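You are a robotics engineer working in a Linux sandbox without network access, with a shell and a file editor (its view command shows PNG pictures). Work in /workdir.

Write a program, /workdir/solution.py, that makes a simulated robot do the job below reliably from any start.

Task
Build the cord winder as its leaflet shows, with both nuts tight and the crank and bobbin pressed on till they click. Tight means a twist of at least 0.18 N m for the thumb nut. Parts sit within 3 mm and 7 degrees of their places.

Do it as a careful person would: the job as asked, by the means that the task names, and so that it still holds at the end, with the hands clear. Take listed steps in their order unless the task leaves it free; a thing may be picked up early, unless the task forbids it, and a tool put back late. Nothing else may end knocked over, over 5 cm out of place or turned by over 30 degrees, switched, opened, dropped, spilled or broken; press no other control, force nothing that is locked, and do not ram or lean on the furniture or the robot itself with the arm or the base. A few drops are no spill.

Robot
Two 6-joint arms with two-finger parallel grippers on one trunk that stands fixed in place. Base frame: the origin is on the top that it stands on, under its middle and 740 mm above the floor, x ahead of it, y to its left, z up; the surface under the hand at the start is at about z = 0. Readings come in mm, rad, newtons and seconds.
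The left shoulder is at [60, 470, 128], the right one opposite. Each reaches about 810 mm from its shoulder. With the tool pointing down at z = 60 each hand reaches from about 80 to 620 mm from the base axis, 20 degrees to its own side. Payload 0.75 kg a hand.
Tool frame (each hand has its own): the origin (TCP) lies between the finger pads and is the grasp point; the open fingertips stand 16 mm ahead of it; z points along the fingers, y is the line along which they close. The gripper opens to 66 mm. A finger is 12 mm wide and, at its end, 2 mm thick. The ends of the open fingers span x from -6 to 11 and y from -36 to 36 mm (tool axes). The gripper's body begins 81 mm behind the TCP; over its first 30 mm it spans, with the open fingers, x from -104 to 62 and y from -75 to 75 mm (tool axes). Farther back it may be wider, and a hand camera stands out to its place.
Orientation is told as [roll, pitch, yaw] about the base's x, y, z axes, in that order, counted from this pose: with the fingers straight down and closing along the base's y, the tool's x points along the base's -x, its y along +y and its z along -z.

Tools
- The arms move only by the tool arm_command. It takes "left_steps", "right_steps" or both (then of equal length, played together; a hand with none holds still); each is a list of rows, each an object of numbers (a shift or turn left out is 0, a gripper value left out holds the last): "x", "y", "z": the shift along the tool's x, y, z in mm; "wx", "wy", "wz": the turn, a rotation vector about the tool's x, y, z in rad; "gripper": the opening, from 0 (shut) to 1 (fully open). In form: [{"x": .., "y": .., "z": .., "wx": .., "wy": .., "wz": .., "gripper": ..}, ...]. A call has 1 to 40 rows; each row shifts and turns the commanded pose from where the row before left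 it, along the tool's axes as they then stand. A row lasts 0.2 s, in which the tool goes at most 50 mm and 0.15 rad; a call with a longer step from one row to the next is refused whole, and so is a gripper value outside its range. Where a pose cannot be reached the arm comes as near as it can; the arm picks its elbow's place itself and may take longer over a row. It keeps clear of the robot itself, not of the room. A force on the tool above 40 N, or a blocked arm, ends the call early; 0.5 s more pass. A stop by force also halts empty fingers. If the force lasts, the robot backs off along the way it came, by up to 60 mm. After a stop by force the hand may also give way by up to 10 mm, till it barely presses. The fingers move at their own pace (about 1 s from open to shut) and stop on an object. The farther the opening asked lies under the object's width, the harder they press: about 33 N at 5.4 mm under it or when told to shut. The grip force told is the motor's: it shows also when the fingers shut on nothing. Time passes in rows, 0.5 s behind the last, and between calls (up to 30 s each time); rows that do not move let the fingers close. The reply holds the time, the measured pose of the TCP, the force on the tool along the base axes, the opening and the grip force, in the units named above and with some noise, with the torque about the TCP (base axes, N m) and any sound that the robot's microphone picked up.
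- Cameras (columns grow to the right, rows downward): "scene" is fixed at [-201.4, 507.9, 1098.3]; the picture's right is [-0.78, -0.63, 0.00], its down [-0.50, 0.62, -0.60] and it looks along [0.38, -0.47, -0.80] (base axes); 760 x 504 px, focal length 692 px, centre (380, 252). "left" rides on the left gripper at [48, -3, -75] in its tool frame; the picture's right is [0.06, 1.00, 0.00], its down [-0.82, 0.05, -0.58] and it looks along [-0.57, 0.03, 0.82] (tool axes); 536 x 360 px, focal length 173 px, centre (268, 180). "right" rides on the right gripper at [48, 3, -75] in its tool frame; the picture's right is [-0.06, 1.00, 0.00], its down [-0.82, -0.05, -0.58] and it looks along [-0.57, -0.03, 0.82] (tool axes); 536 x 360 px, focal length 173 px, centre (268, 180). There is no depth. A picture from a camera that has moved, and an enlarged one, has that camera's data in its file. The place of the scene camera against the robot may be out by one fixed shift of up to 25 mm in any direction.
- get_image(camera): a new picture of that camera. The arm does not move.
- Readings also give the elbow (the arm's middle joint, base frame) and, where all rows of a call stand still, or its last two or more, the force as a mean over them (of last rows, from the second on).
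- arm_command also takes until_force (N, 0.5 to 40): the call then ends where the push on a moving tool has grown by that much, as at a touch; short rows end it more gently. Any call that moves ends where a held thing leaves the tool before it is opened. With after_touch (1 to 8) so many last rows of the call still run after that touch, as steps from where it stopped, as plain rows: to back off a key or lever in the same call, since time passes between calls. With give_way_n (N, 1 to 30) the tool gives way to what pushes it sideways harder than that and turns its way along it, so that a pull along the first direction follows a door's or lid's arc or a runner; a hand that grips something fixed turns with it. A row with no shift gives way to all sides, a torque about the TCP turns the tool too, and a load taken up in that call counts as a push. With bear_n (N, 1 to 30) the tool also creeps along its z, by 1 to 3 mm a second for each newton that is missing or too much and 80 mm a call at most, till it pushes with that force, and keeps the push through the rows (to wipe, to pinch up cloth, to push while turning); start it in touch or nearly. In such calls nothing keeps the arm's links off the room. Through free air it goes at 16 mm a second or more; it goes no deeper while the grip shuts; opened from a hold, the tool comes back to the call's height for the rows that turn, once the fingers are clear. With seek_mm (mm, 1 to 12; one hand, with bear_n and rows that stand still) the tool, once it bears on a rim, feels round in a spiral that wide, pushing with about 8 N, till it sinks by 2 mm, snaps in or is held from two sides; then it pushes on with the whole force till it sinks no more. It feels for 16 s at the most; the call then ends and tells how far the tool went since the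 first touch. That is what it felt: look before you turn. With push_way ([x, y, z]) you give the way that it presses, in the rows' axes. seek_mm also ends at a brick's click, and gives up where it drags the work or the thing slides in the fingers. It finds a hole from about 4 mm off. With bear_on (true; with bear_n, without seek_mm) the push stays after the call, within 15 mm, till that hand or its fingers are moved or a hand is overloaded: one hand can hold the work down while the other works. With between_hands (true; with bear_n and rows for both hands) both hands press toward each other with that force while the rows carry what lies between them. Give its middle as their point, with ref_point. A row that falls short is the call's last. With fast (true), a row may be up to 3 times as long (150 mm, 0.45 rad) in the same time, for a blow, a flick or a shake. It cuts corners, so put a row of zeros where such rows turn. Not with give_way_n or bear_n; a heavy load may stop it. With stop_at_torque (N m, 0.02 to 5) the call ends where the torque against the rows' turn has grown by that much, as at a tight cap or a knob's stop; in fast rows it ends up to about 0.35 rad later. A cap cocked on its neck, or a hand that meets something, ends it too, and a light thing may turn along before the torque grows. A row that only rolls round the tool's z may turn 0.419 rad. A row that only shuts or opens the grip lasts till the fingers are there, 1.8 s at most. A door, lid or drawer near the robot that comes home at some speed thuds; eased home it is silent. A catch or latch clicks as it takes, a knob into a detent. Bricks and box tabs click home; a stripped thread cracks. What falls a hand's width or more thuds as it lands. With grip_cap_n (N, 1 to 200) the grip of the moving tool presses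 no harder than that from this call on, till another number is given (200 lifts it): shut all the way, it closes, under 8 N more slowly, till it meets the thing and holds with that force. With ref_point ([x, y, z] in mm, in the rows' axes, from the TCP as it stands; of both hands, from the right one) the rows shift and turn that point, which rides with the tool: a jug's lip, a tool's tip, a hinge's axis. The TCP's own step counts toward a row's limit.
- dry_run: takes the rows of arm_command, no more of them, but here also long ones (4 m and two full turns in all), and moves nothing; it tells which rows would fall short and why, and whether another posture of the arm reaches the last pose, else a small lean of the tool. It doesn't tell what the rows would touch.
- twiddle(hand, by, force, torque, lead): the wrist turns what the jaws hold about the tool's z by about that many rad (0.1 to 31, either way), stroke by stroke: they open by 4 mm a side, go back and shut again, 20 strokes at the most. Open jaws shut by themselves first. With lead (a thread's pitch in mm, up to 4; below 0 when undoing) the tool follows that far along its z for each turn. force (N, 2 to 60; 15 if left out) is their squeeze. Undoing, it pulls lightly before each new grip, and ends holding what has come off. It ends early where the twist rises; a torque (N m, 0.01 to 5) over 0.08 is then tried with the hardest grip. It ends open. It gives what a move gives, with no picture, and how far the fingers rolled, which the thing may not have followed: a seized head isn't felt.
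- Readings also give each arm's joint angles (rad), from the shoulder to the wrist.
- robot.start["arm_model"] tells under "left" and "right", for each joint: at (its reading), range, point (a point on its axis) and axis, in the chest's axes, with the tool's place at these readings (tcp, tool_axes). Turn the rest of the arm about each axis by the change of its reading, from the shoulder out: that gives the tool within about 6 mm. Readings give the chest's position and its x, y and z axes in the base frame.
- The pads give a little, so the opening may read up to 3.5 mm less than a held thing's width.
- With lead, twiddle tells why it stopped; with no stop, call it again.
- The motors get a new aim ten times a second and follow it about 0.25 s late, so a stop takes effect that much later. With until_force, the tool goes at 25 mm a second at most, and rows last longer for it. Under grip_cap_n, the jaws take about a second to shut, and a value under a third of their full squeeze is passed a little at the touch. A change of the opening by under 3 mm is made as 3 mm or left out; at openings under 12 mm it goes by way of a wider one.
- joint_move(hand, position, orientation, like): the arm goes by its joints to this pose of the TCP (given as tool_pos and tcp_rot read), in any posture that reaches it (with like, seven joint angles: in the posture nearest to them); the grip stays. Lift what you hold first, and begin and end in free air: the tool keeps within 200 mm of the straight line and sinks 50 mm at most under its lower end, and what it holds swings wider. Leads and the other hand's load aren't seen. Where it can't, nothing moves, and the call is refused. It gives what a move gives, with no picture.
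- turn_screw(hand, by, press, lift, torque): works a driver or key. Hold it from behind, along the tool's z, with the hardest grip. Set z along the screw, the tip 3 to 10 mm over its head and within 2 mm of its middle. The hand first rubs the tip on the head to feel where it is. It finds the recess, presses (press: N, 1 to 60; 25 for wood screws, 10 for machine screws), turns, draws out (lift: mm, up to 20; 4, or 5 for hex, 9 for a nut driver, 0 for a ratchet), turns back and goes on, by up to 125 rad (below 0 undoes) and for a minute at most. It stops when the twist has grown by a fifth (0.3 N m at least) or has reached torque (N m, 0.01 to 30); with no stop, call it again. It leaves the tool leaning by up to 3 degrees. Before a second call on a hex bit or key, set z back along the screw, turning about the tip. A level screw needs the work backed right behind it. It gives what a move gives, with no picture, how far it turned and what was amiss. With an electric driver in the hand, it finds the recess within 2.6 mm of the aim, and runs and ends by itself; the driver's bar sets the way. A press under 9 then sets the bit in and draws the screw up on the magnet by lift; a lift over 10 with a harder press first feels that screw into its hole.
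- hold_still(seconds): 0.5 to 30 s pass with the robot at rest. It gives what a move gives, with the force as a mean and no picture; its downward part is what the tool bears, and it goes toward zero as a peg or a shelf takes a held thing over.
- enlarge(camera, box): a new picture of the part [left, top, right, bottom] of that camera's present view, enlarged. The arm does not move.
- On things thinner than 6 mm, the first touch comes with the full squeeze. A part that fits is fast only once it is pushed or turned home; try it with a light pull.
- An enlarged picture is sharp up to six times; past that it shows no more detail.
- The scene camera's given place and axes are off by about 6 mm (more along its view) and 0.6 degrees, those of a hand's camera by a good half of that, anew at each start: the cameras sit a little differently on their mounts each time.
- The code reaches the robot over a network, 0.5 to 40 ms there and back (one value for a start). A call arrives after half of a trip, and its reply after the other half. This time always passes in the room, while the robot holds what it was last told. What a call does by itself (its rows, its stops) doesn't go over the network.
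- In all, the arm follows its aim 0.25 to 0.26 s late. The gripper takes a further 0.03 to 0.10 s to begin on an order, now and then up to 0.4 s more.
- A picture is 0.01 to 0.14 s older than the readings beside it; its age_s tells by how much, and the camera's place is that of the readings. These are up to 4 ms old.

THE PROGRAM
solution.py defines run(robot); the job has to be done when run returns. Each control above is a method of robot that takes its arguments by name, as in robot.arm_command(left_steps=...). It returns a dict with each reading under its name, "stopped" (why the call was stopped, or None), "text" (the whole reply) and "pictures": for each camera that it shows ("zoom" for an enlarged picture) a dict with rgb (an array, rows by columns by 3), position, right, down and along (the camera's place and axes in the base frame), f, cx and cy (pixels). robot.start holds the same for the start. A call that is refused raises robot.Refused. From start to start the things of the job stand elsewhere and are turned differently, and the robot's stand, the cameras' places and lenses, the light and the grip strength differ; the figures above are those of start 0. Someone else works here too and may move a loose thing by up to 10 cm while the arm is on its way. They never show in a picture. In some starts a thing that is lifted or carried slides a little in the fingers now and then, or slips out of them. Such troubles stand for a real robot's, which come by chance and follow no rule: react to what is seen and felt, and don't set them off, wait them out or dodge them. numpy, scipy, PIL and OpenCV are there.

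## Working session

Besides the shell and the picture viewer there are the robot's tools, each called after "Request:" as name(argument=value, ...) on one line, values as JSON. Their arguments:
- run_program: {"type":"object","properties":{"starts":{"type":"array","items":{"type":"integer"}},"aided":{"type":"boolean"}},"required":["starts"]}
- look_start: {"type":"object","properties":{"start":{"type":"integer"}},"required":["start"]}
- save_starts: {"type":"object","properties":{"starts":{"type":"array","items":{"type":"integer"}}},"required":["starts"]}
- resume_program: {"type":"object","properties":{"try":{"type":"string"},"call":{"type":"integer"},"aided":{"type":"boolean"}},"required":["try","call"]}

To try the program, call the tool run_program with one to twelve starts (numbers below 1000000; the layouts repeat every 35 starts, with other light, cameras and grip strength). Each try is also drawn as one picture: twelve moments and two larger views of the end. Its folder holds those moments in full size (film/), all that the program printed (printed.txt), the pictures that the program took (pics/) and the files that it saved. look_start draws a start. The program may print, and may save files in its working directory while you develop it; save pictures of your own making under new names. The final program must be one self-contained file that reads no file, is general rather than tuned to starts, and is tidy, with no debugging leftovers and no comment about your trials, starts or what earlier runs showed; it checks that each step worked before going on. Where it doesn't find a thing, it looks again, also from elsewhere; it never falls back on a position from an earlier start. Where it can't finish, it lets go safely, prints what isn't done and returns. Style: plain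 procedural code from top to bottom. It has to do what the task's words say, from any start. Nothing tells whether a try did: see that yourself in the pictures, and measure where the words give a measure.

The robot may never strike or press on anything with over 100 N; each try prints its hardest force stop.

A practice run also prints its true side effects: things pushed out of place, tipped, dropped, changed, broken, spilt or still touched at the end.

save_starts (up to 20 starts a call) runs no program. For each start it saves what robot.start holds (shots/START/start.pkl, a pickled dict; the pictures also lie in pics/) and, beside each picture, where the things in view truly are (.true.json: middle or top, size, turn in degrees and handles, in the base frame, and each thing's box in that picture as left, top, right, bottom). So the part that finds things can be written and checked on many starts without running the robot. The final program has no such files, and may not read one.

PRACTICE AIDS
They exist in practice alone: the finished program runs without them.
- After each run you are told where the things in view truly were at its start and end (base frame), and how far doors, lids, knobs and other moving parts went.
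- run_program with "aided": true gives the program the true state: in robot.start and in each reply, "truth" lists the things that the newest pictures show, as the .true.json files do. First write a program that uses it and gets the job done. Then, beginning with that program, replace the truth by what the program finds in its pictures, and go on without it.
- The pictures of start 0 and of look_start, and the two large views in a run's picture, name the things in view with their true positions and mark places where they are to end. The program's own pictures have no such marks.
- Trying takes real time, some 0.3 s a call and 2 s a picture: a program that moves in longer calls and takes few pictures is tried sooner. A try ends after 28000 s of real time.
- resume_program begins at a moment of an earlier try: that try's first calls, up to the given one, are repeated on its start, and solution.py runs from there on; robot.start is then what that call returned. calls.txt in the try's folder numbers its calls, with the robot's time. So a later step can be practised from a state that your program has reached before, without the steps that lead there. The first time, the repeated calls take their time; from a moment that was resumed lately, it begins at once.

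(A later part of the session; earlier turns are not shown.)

```bash
cd /workdir && cat src/50_calibration.py src/55_finding.py
```

```text
# ---------------------------------------------------------------- the board, and the arms' own errors

FINGER_VIEWS = [(178, 150, 268, 210), (268, 150, 358, 210), (178, 150, 357, 270)]
SURVEY = dict(right=(-500, -380, -260, -140, -40), left=(330, 210, 90))
# How far ahead a survey runs, how far its stations are shifted inward, and how far inward the camera faces.
VANTAGES = [(310, 0, PI / 2), (270, 60, PI / 2), (350, 30, 2.2), (290, 90, 0.6)]


def fit_mount(arm, tiles):
    """The camera's place on the hand from the outline of the open fingers, and how well edges bear it out."""
    wedges = [solid(FINGERS[side][0]['points'] + [0, side * tiles[0]['opening'] / 2, 0], 'finger') for side in (1, -1)]
    views = [dict(tile, camera=arm['mount'], fingers=[]) for tile in tiles]
    results = []
    for shift in np.vstack([np.zeros(3), 4 * np.eye(3), -4 * np.eye(3)]):
        frame, support, _ = fit(wedges, pose(*shift), views, [], [6] * 3 + [0.005] * 3, (8, 5, 3, 1.5, 0.8), 2.0)
        results.append((support.mean(), inv(frame) @ arm['mount']))
    return max(results, key=lambda result: result[0])


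def spot_board(tiles):
    """The rough pose of the board, by its colour and size; which end is which stays open."""
    wood, _ = top_view(tiles, lambda tile: painted(tile, 'wood'), BOARD_TOP - 4)
    frame, contrast = rectangle(wood, 280, 124, 30, np.radians(np.arange(0, 180, 3)))
    return frame if contrast > 0.3 else None


def fit_board(tiles, guess, screens, reaches, spread=(20, 20, 20, 0.08, 0.08, 0.1)):
    """The board's pose, and how well the edges bear out its slab and its pins."""
    frame = guess
    if len(reaches) > 3:
        frame = fit(SLAB, guess, tiles, screens, spread, reaches[:-3], 3.0)[0]
    frame, support, owner = fit(BOARD, frame, tiles, screens, spread, reaches[-3:], 1.5)
    slab, pins = support[owner == 0], support[owner > 0]
    return frame, slab.sum() / (len(slab) + 10), pins.sum() / (len(pins) + 10)


def fit_errors(arms, sightings, board):
    """Adjusts the errors of both arms, their cameras' places and the board's pose to sightings of the board."""
    each = np.r_[0.015, 0.015, 0.015, 0.04, 0.04, 0.04, 0.01, 0.01, 0.005, 0.008, 0.008, [0.4] * 3, [0.003] * 3]
    scale = np.r_[each, each, 30, 30, 0.1]

    def apply(scaled):
        values = scaled * scale
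        for arm, own in zip(arms.values(), values[:-3].reshape(2, -1)):
            arm['errors'], arm['mount'] = own[:11], pose(*own[11:]) @ arm['finger_mount']
        return board @ pose(values[-3], values[-2], rz=values[-1])

    def misfit(scaled):
        frame = apply(scaled)
        return np.array([numbers(inv(frame) @ true_chain(arms[hand], q)[0] @ arms[hand]['mount'] @ seen)
                         for hand, q, seen in sightings]) / [0.4, 0.4, 0.5, 0.004, 0.003, 0.002]

    def tempered(scaled):
        residual = misfit(scaled)
        return np.r_[(residual / (1 + (residual ** 2).mean(1, keepdims=True) / 4) ** 0.35).ravel(), scaled]

    result = least_squares(tempered, np.zeros(len(scale)), max_nfev=15).x
    return apply(result), np.sqrt((misfit(result) ** 2).mean(1))


def survey(job):
    """Wide pictures of the whole table from both hands, a list for each place. Each survey takes other places."""
    views = []
    x, shift, facing = VANTAGES[job['surveys'] % len(VANTAGES)]
    job['surveys'] += 1
    for hand, stations in SURVEY.items():
        arm = take_turn(job, hand)
        side = np.sign(arm['shoulder'][1])
        for y in stations:
            goal = lifted(arm, pose(x, y - side * shift, rz=-side * facing) @ DOWN, 200)
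            if goal is None or headroom(job, arm, goal) < 10:
                continue
            travel(job, arm, goal, FULL_OPENING)
            views.append(snap(arm, WIDE))
            if 'finger_mount' not in arm or arm['mount_support'] < 0.8:
                support, mount = fit_mount(arm, snap(arm, FINGER_VIEWS))
                if support > arm.get('mount_support', 0):
                    arm.update(mount_support=support, finger_mount=mount, mount=mount)
    return views


def refresh(job, views):
    """All pictures of some views, placed by the newest calibration."""
    return [posed(tile, job['arms'][tile['hand']]) for view in views for tile in view]


def board_view(job, arm, roll, bearing, height):
    """A pose that shows the board from above and aside, with the hand rolled by this much; or None."""
    middle = job['board'][:3, 3]
    inward = (arm['shoulder'] - middle) * (1, 1, 0) / norm((arm['shoulder'] - middle)[:2])
    for back in range(0, 320, 20):
        eye = middle + inward * back + 60 * np.array([np.cos(bearing), np.sin(bearing), 0]) + (0, 0, height)
        lean = 0.55 * np.cross((0, 0, -1), (middle - eye) / norm(middle - eye))
        rotation = turn(lean) @ turn((0, 0, np.arctan2(-inward[1], -inward[0]) + roll)) @ DOWN[:3, :3]
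        goal = placed(rotation, eye - rotation @ arm['mount'][:3, 3])
        if stretch(arm, goal) < 565 and reachable(arm, goal) is not None and headroom(job, arm, goal) > 15:
            return goal
    return None


def sight_board(job, tiles):
    """Fits the board to one view, both ways round. Returns the two fits, or None."""
    guesses = [job['board']]
    spotted = spot_board(tiles)
    if spotted is not None:
        guesses.append(spotted @ pose(rz=PI * (spotted[:3, 0] @ job['board'][:3, 0] < 0)))
    fits = []
    for guess in guesses:
        one = fit_board(tiles, guess, [], (20, 12, 7, 4, 2, 1))
        fits.append((one, fit_board(tiles, one[0] @ pose(rz=PI), [], (2, 1))))
    best = max(fits, key=lambda both: max(slab + pins for _, slab, pins in both))
    return best if max(slab for _, slab, _ in best) > 0.55 else None


def calibrate(job):
    """Learns each arm's errors, and the board's pose, from views of the board with the hand rolled all round."""
    sighted = []
    for hand in ('left', 'right'):
        arm, count = take_turn(job, hand), 0
        for number, roll in enumerate((-2.6, -1.5, -0.5, 0.5, 1.5, 2.6, 2.0, 1.0, 0.0, -1.0, -2.0)):
            goal = board_view(job, arm, roll, 2.4 * number, 215 + 50 * (number % 2))
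            if goal is None or count == 6:
                continue
            travel(job, arm, goal)
            tiles = snap(arm, WIDE)
            both = sight_board(job, tiles)
            if both:
                sighted.append([(pins, (hand, arm['q'], inv(tiles[0]['camera']) @ frame)) for frame, _, pins in both])
                way = int(np.argmax([sum(both[side][0] for both in sighted) for side in (0, 1)]))
                sightings = [both[way][1] for both in sighted if both[way][0] > 0.5] or [sighted[-1][way][1]]
                board, misfit = fit_errors(job['arms'], sightings, job['board'] @ pose(rz=PI * way))
                job['board'] = board @ pose(rz=PI * way)
                count = sum(seen[0] == hand and error < 2 for seen, error in zip(sightings, misfit))
        if count < 3:
            raise RuntimeError('the %s hand does not make out the base' % hand)
    job['board'] = fit_errors(job['arms'], [seen for seen, error in zip(sightings, misfit) if error < 2], board)[0]


# ---------------------------------------------------------------- finding the parts

# Heights and rolls at which the cover is sought: on its rest, on the table, on the board, or leaning on something.
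COVER_POSES = [(12, 0), (0, 0), (20, 0), (10, 0.5), (10, -0.5), (32, 0.5), (32, -0.5), (50, 0.9), (50, -0.9),
               (15, 0.9), (15, -0.9), (45, 0), (68, 0)]


def assembled(job):
    """The parts that are on the board already, as (solids, pose) things."""
    return [thing(part, job['board']) for part in job['built']]


def support_under(job, point):
    """The height of the board or the table under a point."""
    return BOARD_TOP if (abs(moved(inv(job['board']), point)[:2]) < (140, 62)).all() else 0.0


def resting_poses(kind):
    """The ways in which a part can rest on a level top, with its middle over the origin."""
    points = corners(kind['solids'])
    for roll in [0] + kind['rolls']:
        for yaw in np.arange(24 if roll % 180 or kind['period'] > PI else 1) * PI / 12:
            frame = pose(rz=yaw) @ pose(rx=np.radians(roll))
            centre = moved(frame, (points.min(0) + points.max(0)) / 2)
            yield pose(-centre[0], -centre[1], -moved(frame, points)[:, 2].min()) @ frame


def coloured(job, tile, name):
    """The pixels that have a part's colours and don't belong to what is built."""
    if 'taken' not in tile:
        tile['taken'] = tinted(tile)['hidden'] | (grown(stencil(tile, assembled(job)), int(tile['f'] / 120)) > 0)
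    if name not in tile:
        mask = np.max([painted(tile, paint) for paint in KINDS[name]['paints']], axis=0) * ~tile['taken']
        tile[name] = cv2.morphologyEx(mask, cv2.MORPH_OPEN, np.ones((2, 2), np.uint8))
    return tile[name]


def expected(tile, kind, frame):
    """The pixels that would have a part's colours if it lay there. A bush's flank is bright only when it faces up."""
    paints = kind['paints'] + ['flank'] * int(tilt(frame) > 0.5)
    return stencil(tile, [(kind['solids'], frame)], paints) * ~tile['taken']


def centroid(mask):
    sums = cv2.moments(mask, True)
    return np.array([sums['m10'], sums['m01']]) / max(sums['m00'], 1) + 0.5


def laid_on(job, tile, kind, blob):
    """The resting poses of a part that cover a blob best, shifted onto it."""
    results, spot = [], centroid(blob)
    for frame in resting_poses(kind):
        if not flat(frame) and max(overlap * flat(tried) for overlap, tried in results) > 0.85:
            break
        height = moved(frame, corners(kind['solids']))[:, 2].max() / 2
        floor = support_under(job, on_level(tile, spot, BOARD_TOP + height)[0])
        aim = on_level(tile, spot, floor + height)[0]
        frame = pose(aim[0], aim[1], floor) @ frame
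        for _ in range(5):
            shape = expected(tile, kind, frame)
            shift = aim - on_level(tile, centroid(shape), aim[2])[0]
            if not shape.any() or norm(shift) < 1:
                break
            frame = pose(*shift) @ frame
        results.append((np.count_nonzero(shape & blob) / max(np.count_nonzero(shape | blob), 1), frame))
        if len(results) == 1 and not 0.25 < np.count_nonzero(blob) / max(np.count_nonzero(shape), 1) < 2.8:
            break
    results.sort(key=lambda result: -result[0] - 0.2 * (flat(result[1]) and kind['period'] <= PI))
    return [frame for overlap, frame in results[:4] if overlap > max(0.3, results[0][0] - 0.15)]


def agreement(job, name, frame, tiles):
    """How well the colours of all the pictures that show a place agree with a part's lying there."""
    both = either = 0.0
    for tile in tiles:
        spot, distance = pixels(tile, frame[:3, 3]), norm(frame[:3, 3] - tile['camera'][:3, 3])
        if (abs(spot - (WIDTH / 2, HEIGHT / 2)) < (WIDTH, HEIGHT)).all() and distance < 480:
            mask, shape = coloured(job, tile, name), expected(tile, KINDS[name], frame)
            near = mask * grown(shape, int(6 * tile['f'] / distance))
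            both, either = both + np.count_nonzero(shape & near), either + np.count_nonzero(shape | near)
    return both / (either + 40)


def share_shown(name, frame, tiles):
    """How much of a part at this pose lies within one or another of the nearby pictures."""
    points = moved(frame, corners(KINDS[name]['solids']))
    return np.max([(abs(pixels(tile, points) - (WIDTH / 2, HEIGHT / 2)) < (WIDTH / 2, HEIGHT / 2)).all(1)
                   & (norm(points - tile['camera'][:3, 3], axis=1) < 480) for tile in tiles], axis=0).mean()


def fit_part(kind, guess, tiles, screens, spread, reach, about=None):
    """A part's pose from its edges, and how well they bear it out."""
    reaches = [reach / 1.8 ** k for k in range(6) if reach / 1.8 ** k > 0.9] + [0.6]
    frame, support, _ = fit(kind['solids'], guess, tiles, screens, spread, reaches, 0.6, about)
    return frame, support.sum() / (len(support) + 15)


def fit_eye(frame, tiles):
    """The cord guide's pose, turned about its axis to where the edges bear out its eye best."""
    fits = [fit(EYE, frame @ pose(rz=yaw), tiles, [], (0.3, 0.3, 0.3, 0.008, 0.008, 0.1), (1.2, 0.6, 0.4), 0.3)
            for yaw in np.arange(-7, 8) * PI / 15]
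    best = max(fits, key=lambda result: result[1].sum() / (len(result[1]) + 60))[0]
    return frame @ pose(rz=heading(inv(frame) @ best))


def shows_collar(frame, tiles):
    """Whether a view is sharp enough to show the collar of an upside-down nut, and shows its rim all round."""
    support = fit(rims(0, 7.8), frame, tiles, [], (0.3, 0.3, 0.3, 0.001, 0.001, 0.001), (1,), 0.6)[1]
    sharp = norm(frame[:3, 3] - tiles[0]['camera'][:3, 3]) < 0.8 * tiles[0]['f']
    return sharp and np.percentile(np.r_[support, 0], 25) > 0.4


def fit_resting(job, name, guesses, tiles, reach, turns):
    """The best fit of a loose part from some guesses, each with some turns about its axis.

    A fit counts less if it floats above or sinks below its guess, or if the part is not upright.
    """
    kind, fits = KINDS[name], []
    for guess in guesses:
        screens = assembled(job) + [(BOARD, job['board'])] * int(support_under(job, guess[:3, 3]) == 0)
        centre = middle(dict(kind=name, pose=guess))
        leeway, bias = (0.012, -0.08 * (tilt(guess) > 1)) if flat(guess) else (0.1, -0.1 * (name != 'crank'))
        for k in range(turns if 0 < kind['period'] <= PI else 1):
            turned = guess @ pose(rz=k * kind['period'] / turns)
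            spread = 5, 5, 1.5, leeway, leeway, 0.15
            frame, support = fit_part(kind, turned, tiles, screens, spread, reach, pose(*centre))
            drift = max(0, abs(middle(dict(kind=name, pose=frame))[2] - centre[2]) - 3.5) * (name != 'cover')
            if name == 'nut' and flat(guess) and tilt(guess) > 1:
                bias = 0.1 if shows_collar(frame, tiles) else -0.3
            fits.append((frame, support + bias - 0.04 * drift))
        if max(support for _, support in fits) > 0.78:
            break
    return max(fits, key=lambda result: result[1])


def confirmed(job, name, guesses, view, tiles):
    """The sighting of a part, if the edges in one view and the colours in all pictures bear out one of some guesses."""
    frame, support = fit_resting(job, name, guesses, view, 4, 3)
    colours = 0.9 if name == 'cover' else agreement(job, name, frame, tiles) * share_shown(name, frame, tiles)
    sighting = dict(kind=name, pose=frame, score=support + colours, support=support)
    return [sighting] if support > 0.45 and colours > 0.25 else []


def plainness(view, points):
    """How plainly a view shows some points: more, the more of them are in sight and the nearer they are."""
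    shown = np.max([sample(np.float32(~tinted(tile)['hidden']), pixels(tile, points)[None])[0]
                    for tile in view], axis=0)
    return (shown / norm(points - view[0]['camera'][:3, 3], axis=1) ** 2).sum()


def fit_cover(job, rough, views):
    """The sighting of the cover near a rough pose: first by its long edges, then by its holes and ends."""
    solids, fits = KINDS['cover']['solids'], []
    views = sorted(views, key=lambda view: -plainness(view, moved(rough, np.linspace((-109, 0, 16), (109, 0, 16), 23))))
    tiles = [tile for view in views[:2] for tile in view]
    eye = np.mean([tile['camera'][:3, 3] for tile in tiles], axis=0)
    for height, roll in COVER_POSES:
        guess = pose(*((eye - rough[:3, 3])[:2] * (height - 13) / (eye[2] - 16))) @ rough @ pose(z=height, rx=roll)
        strips = [fit(solids[:1], guess @ pose(y=y), tiles, [], (0.1, 8, 2, 0.05, 0.02, 0.1), (8, 4, 2), 2.5)
                  for y in (0, -8, 8)]
        strip = max(strips, key=lambda result: result[1].sum())[0]
        for start in (strip @ pose(x, rz=yaw) for x in range(-50, 51, 10) for yaw in (0, PI)):
            frame, support, _ = fit(solids, start, tiles, [], (6, 3, 3, 0.05, 0.02, 0.05), (6, 3.3, 1.8), 1.2)
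            if moved(frame, solids[0]['points'])[:, 2].min() > -5 and abs(frame[2, 0]) < 0.45:
                fits.append((support.sum() / (len(support) + 15), frame))
        if max([0] + [support for support, _ in fits]) > 0.72:
            break
    if not fits:
        return []
    _, frame = max(fits, key=lambda result: result[0])
    frame = frame if tilt(frame) > 0.1 else raised(level(frame), frame[2, 3])
    return confirmed(job, 'cover', [frame], views[0], views[0])


def spot_cover(job, views):
    """Sightings of the cover, sought where a strip of its size and tint stands out."""
    work, found = [(BOARD, job['board'])] + assembled(job), []
    tint, _ = top_view([tile for view in views for tile in view], lambda tile: glassy(tile, work), 16)
    for _ in range(3):
        rough, contrast = rectangle(tint, 218, 40, 15, np.radians(np.arange(0, 180, 2)))
        if contrast < 0.1 or any(seen['support'] > 0.55 for seen in found):
            break
        found += fit_cover(job, rough, views)
        tint[(abs((GRID - rough[:2, 3]) @ rough[:2, :2]) < (140, 50)).all(2)] = 0
    return distinct(found)


def spot_parts(job, name, views):
    """Sightings of parts of one kind in some views, the surest first."""
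    if name == 'cover':
        return spot_cover(job, views)
    tiles = [tile for view in views for tile in view]
    found, blobs = [], []
    for view in views:
        for tile in view:
            mask = coloured(job, tile, name)
            count, labels, stats, spots = cv2.connectedComponentsWithStats(grown(mask, max(1, int(tile['f'] / 200))))
            for index in range(1, count):
                point = on_level(tile, spots[index], 15)[0]
                distance = norm(point - tile['camera'][:3, 3])
                if 100 < stats[index, 4] * (distance / tile['f']) ** 2 < 9000 and distance < 440 and point[0] > 0:
                    blobs.append((distance, point, view, tile, mask * (labels == index)))
    for _, point, view, tile, blob in sorted(blobs, key=lambda entry: entry[0]):
        if not any(part['score'] > 1.35 and clearance(point[None], [thing(part)])[0] < 15 for part in found):
            guesses = laid_on(job, tile, KINDS[name], blob)
            if guesses and agreement(job, name, guesses[0], tiles) > 0.2:
                found += confirmed(job, name, guesses, view, tiles)
    return distinct(found)


def distinct(parts):
    """The surest of all sightings that claim the same place."""
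    kept = []
    for part in sorted(parts, key=lambda part: -part['score']):
        if all(clearance(middle(a)[None], [thing(b)])[0] > 9
               for other in kept for a, b in ((part, other), (other, part))):
            kept.append(part)
    return kept


def likely(job, sightings):
    """The surest sightings: of each kind, as many as are still to be built in.

    Those count less that lie where a close look has found no such part.
    """
    wanted, parts = [step['kind'] for step in STEPS[len(job['built']):]], []
    for part in sorted(distinct(sightings), key=lambda part: 0.3 * sum(
            kind == part['kind'] and norm(spot - middle(part)) < 30 for kind, spot in job['misses']) - part['score']):
        if part['kind'] in wanted and charted(job['room'], middle(part))[0] > -5:
            wanted.remove(part['kind'])
            parts.append(part)
    return parts


def take_stock(job, views):
    """Finds the loose parts in a survey, and charts everything else that stands on the table."""
    tiles = refresh(job, views)
    wanted = [step['kind'] for step in STEPS[len(job['built']):]]
    parts = distinct([part for name in dict.fromkeys(wanted) for part in spot_parts(job, name, views)])
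    known = [(BOARD, job['board'])] + assembled(job) + [thing(part) for part in parts if part['kind'] != 'cover']
    for tile in tiles:
        tile['other'] = clutter(tile) & (grown(stencil(tile, known), 9) == 0)
    other, _ = top_view(tiles, lambda tile: tile['other'], 3)
    # Leaflets, walls and the robot are wide, and have less colour than the flat things that lie about.
    dull, count = top_view(tiles, lambda tile: tile['other'] & (tile['strength'] < 0.5), 0)
    _, labels, stats, _ = cv2.connectedComponentsWithStats(grown(np.uint8((dull > 0.3) | (count < 0.02)), 1))
    wide = np.uint8((stats[labels, 2:4].min(2) * CELL > 60) & (labels > 0))
    tall = grown(1 - grown(1 - grown(wide, 14), 23), 8) > 0
    chart_room(job, tall)
    job['clutter'] = GRID[cv2.morphologyEx(np.uint8(other > 0.45), cv2.MORPH_OPEN, np.ones((2, 2), np.uint8)) > 0]
    job['loose'] = likely(job, parts)
```

```bash
cd /workdir && cat src/70_handling.py; cat dev_hooks.py | head -120; cat off.py
```

```text
# ---------------------------------------------------------------- taking and setting down

def close_ups(arm, name, frame, margin):
    """Pictures that show a part at this pose as large as can be; the long cover takes three."""
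    points = corners(KINDS[name]['solids'])
    middles = (-66, 0, 66) if name == 'cover' else (5,)
    sections = [np.clip(points, (x - 45, -99, -99), (x + 45, 99, 99)) for x in middles]
    return snap(arm, [box_around(arm, moved(frame, section), margin) for section in sections])


def look_around(job):
    """Surveys the table anew."""
    take_stock(job, survey(job))


def choose(job, step):
    """The loose part that suits a step best, and the plan for taking it."""
    for _ in range(2):
        options = [(*plan(job, part, step), part) for part in job['loose'] if part['kind'] == step['kind']]
        options = [option for option in options if option[1] is not None]
        if options:
            _, way, part = min(options, key=lambda option: option[0] + 30 * max(0, 1.3 - option[2]['score']))
            return part, way
        look_around(job)
    raise RuntimeError('no %s is found where a hand can get at it' % step['name'])


def find_again(job, arm, part):
    """Looks at a loose part from above and brings the stock up to date. Returns the part if it lies as expected."""
    name, tiles = part['kind'], close_ups(arm, part['kind'], part['pose'], 14)
    found = spot_parts(job, name, [tiles]) + confirmed(job, name, [part['pose']], tiles, tiles)
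    if not any(seen['support'] > 0.55 for seen in found):
        job['misses'].append((name, middle(part)))
        found = spot_parts(job, name, [snap(arm, WIDE)])
    found = [seen for seen in found if seen['support'] > 0.55 and seen['score'] > 1.1]
    for seen in found:
        if name in REVERSIBLE and seen['pose'][:3, 2] @ part['pose'][:3, 2] < -0.5:
            seen['pose'] = end_for_end(seen)
    job['loose'] = likely(job, [other for other in job['loose'] if other is not part] + found)
    for seen in job['loose']:
        if any(seen is other for other in found) and norm(middle(seen) - middle(part)) < 45:
            seen['moves'] = part.get('moves', 0)
            axes = [0, 2] if KINDS[name]['period'] > PI else [2]
            aligned = (seen['pose'][:3, axes] * part['pose'][:3, axes]).sum(0).min() > 0.97
            if aligned and norm(middle(seen) - middle(part)) < 9:
                return seen
    return None


def like_grasp(job, part, tool):
    """The width and the tool's pose of the grasp that is most like a planned one."""
    _, width, tool = min(grasps(job, part), key=lambda grasp: norm((grasp[2] - tool) * (1, 1, 1, 0.005)))
    return width, tool


def rise(job, arm):
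    """Lifts the tool straight up till it and its load are clear of the work."""
    tool = tool_pose(arm)
    for height in tool[2, 3] + 25, job['top'] + hang(arm, tool) + 12:
        goal = lifted(arm, tool, height)
        if goal is not None and goal[2, 3] > tool_pose(arm)[2, 3] + 4:
            slide(arm, goal)


def sink(arm, goal):
    """Lowers the tool to a pose in short steps. Returns whether it got there with nothing in the way."""
    for height in np.arange(0, max(tool_pose(arm)[2, 3] - goal[2, 3] - 5, 1), 15)[::-1]:
        slide(arm, lifted(arm, goal, goal[2, 3] + height))
        if tool_pose(arm)[2, 3] > goal[2, 3] + height + 9:
            return False
    return True


def holding(arm):
    return arm['load'] is not None and abs(arm['opening'] - arm['load']['opening']) < 4


def sight_load(arm, spread=(2, 0.4, 2, 0.01, 0.06, 0.02)):
    """Measures how the part sits in the fingers."""
    load = arm['load']
    if not holding(arm):
        raise RuntimeError('the %s has slipped from the fingers' % load['kind'])
    tiles = close_ups(arm, load['kind'], tool_pose(arm) @ load['pose'], 8)
    tool = tiles[0]['tool']
    pivot = tool @ pose(PAD_X, 0, 10)
    for reach, swings in (2.5, [0]), (7, [0]), (7, np.arange(-1.5, 1.6, 0.15)):
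        guesses = [pivot @ pose(ry=swing) @ inv(pivot) @ tool @ load['pose'] for swing in swings]
        leeway = np.array(spread) * reach / 2.5
        frame, support = max((fit_part(KINDS[load['kind']], guess, tiles, [], leeway, reach, pivot)
                              for guess in guesses), key=lambda result: result[1])
        if support > 0.55:
            load['pose'] = inv(tool) @ (fit_eye(frame, tiles) if load['kind'] == 'guide' else frame)
            return
    raise RuntimeError('the %s does not sit in the fingers as it should' % load['kind'])


def grip(job, arm, part, tool):
    """Goes down round a part that lies under the hand, and shuts the fingers on it."""
    width, tool = like_grasp(job, part, tool)
    set_fingers(arm, width + SPARE)
    slide(arm, raised(tool, 9), calm=True)
    tiles = close_ups(arm, part['kind'], part['pose'], 8)
    frame, support = fit_resting(job, part['kind'], [part['pose']], tiles, 3, 1)
    if support < 0.45:
        frame, support = max((frame, support), fit_resting(job, part['kind'], [part['pose']], tiles, 7, 3),
                             key=lambda result: result[1])
    if support < 0.33:
        raise RuntimeError('the %s is not between the fingers' % part['kind'])
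    part['pose'] = frame
    _, tool = like_grasp(job, part, tool)
    poise(arm, tool, 5, 1.2, TIP_CORNERS)
    dip(arm, tool[2, 3], 3)
    if tool_pose(arm)[2, 3] > tool[2, 3] + 5.5:
        raise RuntimeError('the fingers do not get down round the %s' % part['kind'])
    held = inv(tool_pose(arm)) @ part['pose']
    set_fingers(arm, 0)
    if not width - 6 < arm['opening'] < width + 3:
        raise RuntimeError('the fingers have missed the %s' % part['kind'])
    job['loose'] = [other for other in job['loose'] if other is not part]
    centred = pose(y=(inv(tool) @ part['pose'] - held)[1, 3]) @ held
    arm['load'] = dict(part, pose=centred, opening=arm['opening'], lay=part)


def wedged(job, part, tool):
    """Whether the cover leans too steeply, or lies too close to something, to be taken like this."""
    room = clearance(obstacles(job, part), fingers_at(tool, KINDS['cover']['width'] + SPARE)).min()
    failed = len(job['failed'])
    return tilt(part['pose']) > 0.68 - 0.15 * min(failed, 2) or room < min(2 * failed, 4)


def drag_clear(job, part):
    """Hooks a corner of the shut fingers into a large hole of the cover, and draws it away from the gears."""
    frame, points, options = part['pose'], obstacles(job, part), []
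    across = frame[:3, 1] * (1, 1, 0) / norm(frame[:2, 1])
    shift = pose(*(22 * across * np.sign(across @ (middle(part) - job['board'][:3, 3]))))
    for x in LARGE_HOLES:
        for lean, corner in zip((0.35, -0.35), TIP_CORNERS):
            for yaw in np.arange(12) * PI / 6:
                tool = pose(*moved(frame, (x, 0, 2.5)), rz=yaw) @ DOWN @ pose(ry=lean) @ pose(*-corner)
                options += [(sum(hindrance(job, arm, end, -SPARE, points) for end in (tool, shift @ tool)), arm, tool)
                            for arm in job['arms'].values()]
    _, arm, tool = min(options, key=lambda option: option[0])
    travel(job, take_turn(job, arm['hand']), lifted(arm, tool, job['top'] + 26), 0)
    slide(arm, raised(tool, 14), calm=True)
    poise(arm, tool, 8, 1.5, TIP_CORNERS)
    dip(arm, tool[2, 3], 3)
    slide(arm, shift @ raised(tool, -3), pace=5)
    rise(job, arm)
    part['pose'] = shift @ frame
    job['failed'].clear()


def draw_out(job, arm):
    """Slides the held cover out from under any gear that it reaches under, which it would else lift off its pin."""
    frame = inv(job['board']) @ tool_pose(arm) @ arm['load']['pose']
    rim = moved(frame, [(x, y, 6) for x in range(-109, 110, 2) for y in (-20, 0, 20)])
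    rim = rim[rim[:, 2] < BOARD_TOP + 11, :2]
    depth = max(corners(KINDS[part['kind']]['solids'])[:, 0].max()
                - norm(rim - part['pose'][:2, 3], axis=1).min(initial=99)
                for part in job['built'] if part['kind'] in GEARS)
    if depth > -2:
        away = job['board'][:3, 1] * np.sign(frame[1, 3]) * (1.5 * depth + 8)
        slide(arm, pose(*away) @ raised(tool_pose(arm), 2), pace=6)


def take(job, step):
    """Picks up a part for a step. Returns the arm, and whether the part can go straight to its seat."""
    for _ in range(6):
        part, (arm, tool, direct) = choose(job, step)
        take_turn(job, arm['hand'])
        travel(job, arm, lifted(arm, tool, job['top'] + 26), FULL_OPENING)
        part = find_again(job, arm, part)
        if part is not None and part['kind'] == 'cover' and wedged(job, part, like_grasp(job, part, tool)[1]):
            drag_clear(job, part)
        elif part is not None:
            job['failed'].append((arm['hand'], tool))
            grip(job, arm, part, tool)
            job['failed'].pop()
            if part['kind'] == 'cover':
                draw_out(job, arm)
            rise(job, arm)
            sight_load(arm, (2, 0.6, 2, 0.02, 0.06, 0.05))
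            return arm, direct
    raise RuntimeError('the %s is not where it was seen' % step['name'])


def let_go(job, arm):
    """Opens the fingers just clear of the part, and lifts them away."""
    relax(arm)
    set_fingers(arm, arm['opening'] + SPARE)
    arm['load'] = None
    rise(job, arm)


def set_down(job, arm, step):
    """Puts the held part on a bare place of the table, from where it is easier to build in."""
    load = arm['load']
    _, tool = best_spot(job, arm, step, load['lay'], load['pose'], arm['opening'], obstacles(job, None), 500)
    if tool is None:
        raise RuntimeError('there is no room to set the %s down' % step['name'])
    travel(job, arm, lifted(arm, tool, job['top'] + hang(arm, tool)))
    with suppress(RuntimeError):
        sight_load(arm)
    goal = raised(tool, hang(arm, tool) - tool[2, 3])
    if sink(arm, raised(goal, 8)):
        poise(arm, goal, 5, 3, TIP_CORNERS)
        dip(arm, goal[2, 3] - 1.5, 3)
    frame = tool_pose(arm) @ load['pose']
    if tilt(frame) < 0.9:
        frame = level(frame)
    let_go(job, arm)
    job['loose'].append(dict(kind=load['kind'], pose=frame, score=1.5, moves=load.get('moves', 0) + 1))


import pickle, time, os, glob
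from PIL import Image
np.set_printoptions(precision=2, suppress=True, linewidth=200)
def N(T): return numbers(T) * [1, 1, 1, 57.3, 57.3, 57.3]
def F(v): return '[' + ' '.join('%.1f' % x for x in np.ravel(v)) + ']'
def slim(tiles): return [{k: t[k] for k in ('rgb', 'f', 'centre', 'q', 'opening', 'hand', 'tool', 'camera')} for t in tiles]
def bare(job):
    return dict(job, arms={h: {k: v for k, v in a.items() if k not in ('robot', 'reply')} for h, a in job['arms'].items()})
DEV = dict(calls=0, t=0.0, log=None, n=0, job=None, shots=[], reply=None)


def L(*a):
    if DEV['log'] is None: DEV['log'] = open('log.txt', 'w')
    print('%d/%.0f' % (DEV['calls'], DEV['t']), *a, file=DEV['log'], flush=True)


class Counted:
    def __init__(self, robot): self._r = robot; self.start = robot.start; self.Refused = robot.Refused
    def __getattr__(self, name):
        f = getattr(self._r, name)
        def g(*a, **k):
            DEV['calls'] += 1
            if DEV['t'] > DEV.get('limit', 3000): L('!! time limit'); raise SystemExit
            r = f(*a, **k); DEV['t'] = r.get('t', DEV['t'])
            extra = [l for l in r['text'].split('\n') if not l.startswith(('t:', 'left_', 'right_', 'chest')) and l.strip() and 'joints allow' not in l and 'stops so far' not in l]
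            if r.get('stopped'): extra.append(' '.join('%s %s %s open %s' % (h, r[h + '_tool_pos'], r[h + '_tcp_rot'], r[h + '_opening']) for h in ('left', 'right') if h in r['stopped']))
            if name not in ('enlarge', 'hold_still', 'get_image') and extra: L('   >>', name, ' | '.join(extra)[:400])
            if r.get('truth'): DEV['truth'] = r['truth']
            return r
        return g


def _wrap(name, after, before=None):
    f = globals()[name]
    def g(*a, **k):
        t0 = time.process_time(); s = before(*a, **k) if before else None
        try: r = f(*a, **k)
        except Exception as e:
            if not getattr(e, 'seen', 0):
                import traceback
                L('!!', name, e if isinstance(e, RuntimeError) else traceback.format_exc()); e.seen = 1; keep('err')
            raise
        DEV['s'] = s; after(r, time.process_time() - t0, *a, **k); return r
    globals()[name] = g


def keep(tag):
    for k, tiles in enumerate(DEV['shots'][-2:]):
        pickle.dump(dict(tiles=slim(tiles), job=bare(DEV['job'])), open('%s_%d_%d.pkl' % (tag, DEV['calls'], k), 'wb'))


def checkpoint(job, tag):
    pickle.dump(dict(job=bare(job), calls=DEV['calls'], fresh=1), open('ck_%s.pkl' % tag, 'wb')); L('checkpoint', tag)


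CLICKS = []
def attach(robot, path):
    D = pickle.load(open(path, 'rb')); job = DEV['job'] = D['job']; DEV['calls'] = D.get('calls', 111); robot = Counted(robot)
    job.setdefault('surveys', 1); job.setdefault('misses', []); job.setdefault('upturned', False); job.setdefault('failed', [])
    for a in job['arms'].values():
        a['clicks'] = CLICKS
        if 'signs' not in a:
            a['signs'] = np.r_[np.ones(5), np.sign(a['axes'][5] @ a['tool'][:3, 2])]
            for k in 'at', 'aim', 'trim': a[k] = a[k] * a['signs']
            a['axes'] = a['axes'] * a['signs'][:, None]; a['errors'][5] *= a['signs'][5]
        pass; a['robot'] = robot; read(a, robot.hold_still(seconds=0.5))
        if 'fresh' not in D: anchor(a)
    return job, D


def overlay(tiles, things, tag):
    ims = []
    for t in tiles:
        img = t['rgb'].copy()
        for solids, T in things:
            P, _, _ = outline(solids, T, t['camera'], t['fingers'], 1.2)
            for u in pixels(t, moved(T, P)):
                if 0 <= u[0] < WIDTH - 1 and 0 <= u[1] < HEIGHT - 1: img[int(u[1]):int(u[1]) + 2, int(u[0]):int(u[0]) + 2] = (0, 255, 0)
        ims.append(img)
    Image.fromarray(np.hstack(ims)).save('v%04d_%s.jpg' % (DEV['calls'], tag), quality=85)


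def _snap(r, dt, *a): DEV['shots'] = DEV['shots'][-3:] + [r]
def _fit_part(r, dt, kind, guess, tiles, *a):
    DEV['fit'] = (kind, guess, tiles, r)
def _last(tag):
    kind, guess, tiles, (frame, support) = DEV['fit']; overlay(tiles, [(kind['solids'], frame)], tag)
    return 'sup %.2f d %s' % (support, F(gap(guess, frame) * [1, 1, 1, 57.3, 57.3, 57.3]))
_wrap('snap', _snap)
_wrap('fit_part', _fit_part)
_wrap('choose', lambda r, dt, job, step: L('choose', step['name'], F(middle(r[0])), 'score %.2f' % r[0]['score'], r[1][0]['hand'], 'lean %.0f' % (180 - 57.3 * tilt(r[1][1])), 'direct' if r[1][2] else 'relay', '%.0fs' % dt))
_wrap('find_again', lambda r, dt, job, arm, part: L(' find', r and (F(middle(r) - middle(part)), 'sup %.2f score %.2f' % (r['support'], r['score']))) or (r is None and len(glob.glob('find_*')) < 12 and keep('find')))
def _miss(arm, goal, probes):
    landing = true_chain(arm, arm['q'] + shoulder_step(arm, arm['q'], tool_pose(arm)[2, 3] - goal[2, 3]))[0]
    return norm((moved(landing, probes) - moved(goal, probes))[:, :2], axis=1).max()
_wrap('poise', lambda r, dt, *a: DEV.update(goal=a[1], probes=a[4]) or L('  poise miss %.2f calls %d' % (_miss(a[0], a[1], a[4]), DEV['calls'] - DEV['s'])), lambda *a: DEV['calls'])
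_wrap('dip', lambda r, dt, arm, *a: a[1] and L('  dip left %.1f calls %d force %s' % (tool_pose(arm)[2, 3] - a[0], DEV['calls'] - DEV['s'], F(arm['force'])), 'off', F(DEV['goal'][:3, :3].T @ ((moved(tool_pose(arm), DEV['probes']) - moved(DEV['goal'], DEV['probes'])).mean(0) * (1, 1, 0)))[:-5] if 'goal' in DEV else ''), lambda *a: DEV['calls'])
_wrap('sight_load', lambda r, dt, arm, *a: L('  load', _last('load'), 'held', F(arm['load']['pose'][:3, 3]), 'open %.1f' % arm['opening']))
def _fit_board(r, dt, *a): DEV.setdefault('fb', []).append(r)
_wrap('fit_board', _fit_board)
_wrap('sight_base', lambda r, dt, job, arm: L('  base', r, ' '.join('%.2f/%.2f' % f[1:] for f in DEV['fb']), 'd', F(N(inv(DEV['s']) @ job['board'])[[0, 1, 5]])) or overlay(DEV['shots'][-1], [(BOARD, job['board'])], 'board'), lambda job, *a: DEV.update(fb=[]) or job['board'])
_wrap('seek_base', lambda r, dt, job, arm: L('  seek', F(N(job['board'])[[0, 1, 5]])))
_wrap('roll', lambda r, dt, arm, a: 0 < a < 1.1 and DEV.setdefault('tw', []).append('%.0f' % (100 * r) + ('(stop %.1f)' % arm['opening'] if arm['reply']['stopped'] else '')))
def _regrip(job, arm, nut, angle): L('  tw', ' '.join(DEV['tw'])); DEV['tw'] = []
_wrap('regrip', lambda r, dt, job, arm, nut, a: L('  regrip', _last('nut'), 'nut', F(nut['pose'][:3, 3]), 'in tool', F(moved(inv(DEV['shots'][-1][0]['tool']), nut['pose'][:3, 3]))), _regrip)
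_wrap('screw_on', lambda r, dt, *a: L('  screwed', r, ' '.join(DEV['tw'])), lambda *a: DEV.update(tw=[]))
_wrap('fit', lambda r, dt, solids, guess, tiles, *a, **k: DEV.update(rawfit=(r[0], r[1].sum() / (len(r[1]) + 10), solids, tiles)))
_wrap('sight_pin', lambda r, dt, job, arm, step: L('  pin sup %.2f' % DEV['rawfit'][1], 'd', F(N(inv(DEV['s'] @ step['seat']) @ DEV['rawfit'][0] @ step['seat']))) or overlay(DEV['rawfit'][3], [(DEV['rawfit'][2], DEV['rawfit'][0])], 'pin'), lambda job, *a: job['board'])
_wrap('lower', lambda r, dt, job, arm, step, seat: L('  lowered to %.1f calls %d force %s' % (foot_height(arm, step) - seat[2, 3], DEV['calls'] - DEV['s'], F(arm['force']))), lambda *a: DEV['calls'])
_wrap('sight_on_pin', lambda r, dt, job, arm, step, seat, h: L(' on_pin', None if r is None else F(N(inv(seat) @ r)), _last('seated')) or (r is None and keep('seated')))
_wrap('take_stock', lambda r, dt, job, views: (len(glob.glob('stock_*')) < 3 and pickle.dump(dict(job=bare(job), views=[slim(v) for v in views]), open('stock_%d.pkl' % DEV['calls'], 'wb'))) or L('stock %.0fs' % dt, ' '.join('%s%s%.2f%s' % (p['kind'], F(middle(p)[:2]), p['score'], '*' * int(tilt(p['pose']) > 0.5)) for p in job['loose'])))


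def _entered(seat, dt, job, arm, step):
    tool = tool_pose(arm); f = tool @ arm['load']['pose']; b = job['board']
    d = (moved(f, step['bores']) - moved(b @ seat, step['bores'])) * (1, 1, 0)
    L('  entered', step['kind'], arm['hand'], 'off', F((d @ tool[:3, :3])[:, :2]), 'tilt %.1f' % (57.3 * tilt(f)))
_wrap('enter', _entered)
from lib import *
import pickle, time
from PIL import Image
np.set_printoptions(precision=2, suppress=True, linewidth=200)
def N(T): return numbers(T) * [1, 1, 1, 57.3, 57.3, 57.3]
def F(v): return '[' + ' '.join('%.1f' % x for x in np.ravel(v)) + ']'
def load(path):
    D = pickle.load(open(path, 'rb')); tiles = D['tiles']
    for t in tiles: t['fingers'] = fingers_at(t['tool'], t['opening'])
    D['job'].setdefault('failed', []); return D['job'], tiles
def over(tiles, things):
    ims = []
    for t in tiles:
        img = t['rgb'].copy()
        for solids, T in things:
            P, _, _ = outline(solids, T, t['camera'], t['fingers'], 1.5)
            for u in pixels(t, moved(T, P)):
                if 0 <= u[0] < WIDTH - 1 and 0 <= u[1] < HEIGHT - 1: img[int(u[1]):int(u[1]) + 2, int(u[0]):int(u[0]) + 2] = (0, 255, 0)
        ims.append(img)
    return ims
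def sheet(ims, cols, w=1400):
    cw = w // cols; ch = cw * 360 // 536
    W = Image.new('RGB', (cw * cols, ch * ((len(ims) + cols - 1) // cols)))
    for i, m in enumerate(ims): W.paste(Image.fromarray(m).resize((cw, ch)), (cw * (i % cols), ch * (i // cols)))
    W.save('pics/a.jpg', quality=85)
def stock(path):
    D = pickle.load(open(path, 'rb')); job = D['job']; views = D['views']
    job.setdefault('failed', []); refresh(job, views); return job, views
def topimg(tiles, h=0):
    im = np.dstack([top_view(tiles, lambda t: t['rgb'][..., c], h)[0] for c in range(3)])
    return np.uint8(np.clip(im, 0, 255))
def upimg(im): return np.ascontiguousarray(im.swapaxes(0, 1)[::-1, ::-1])
```

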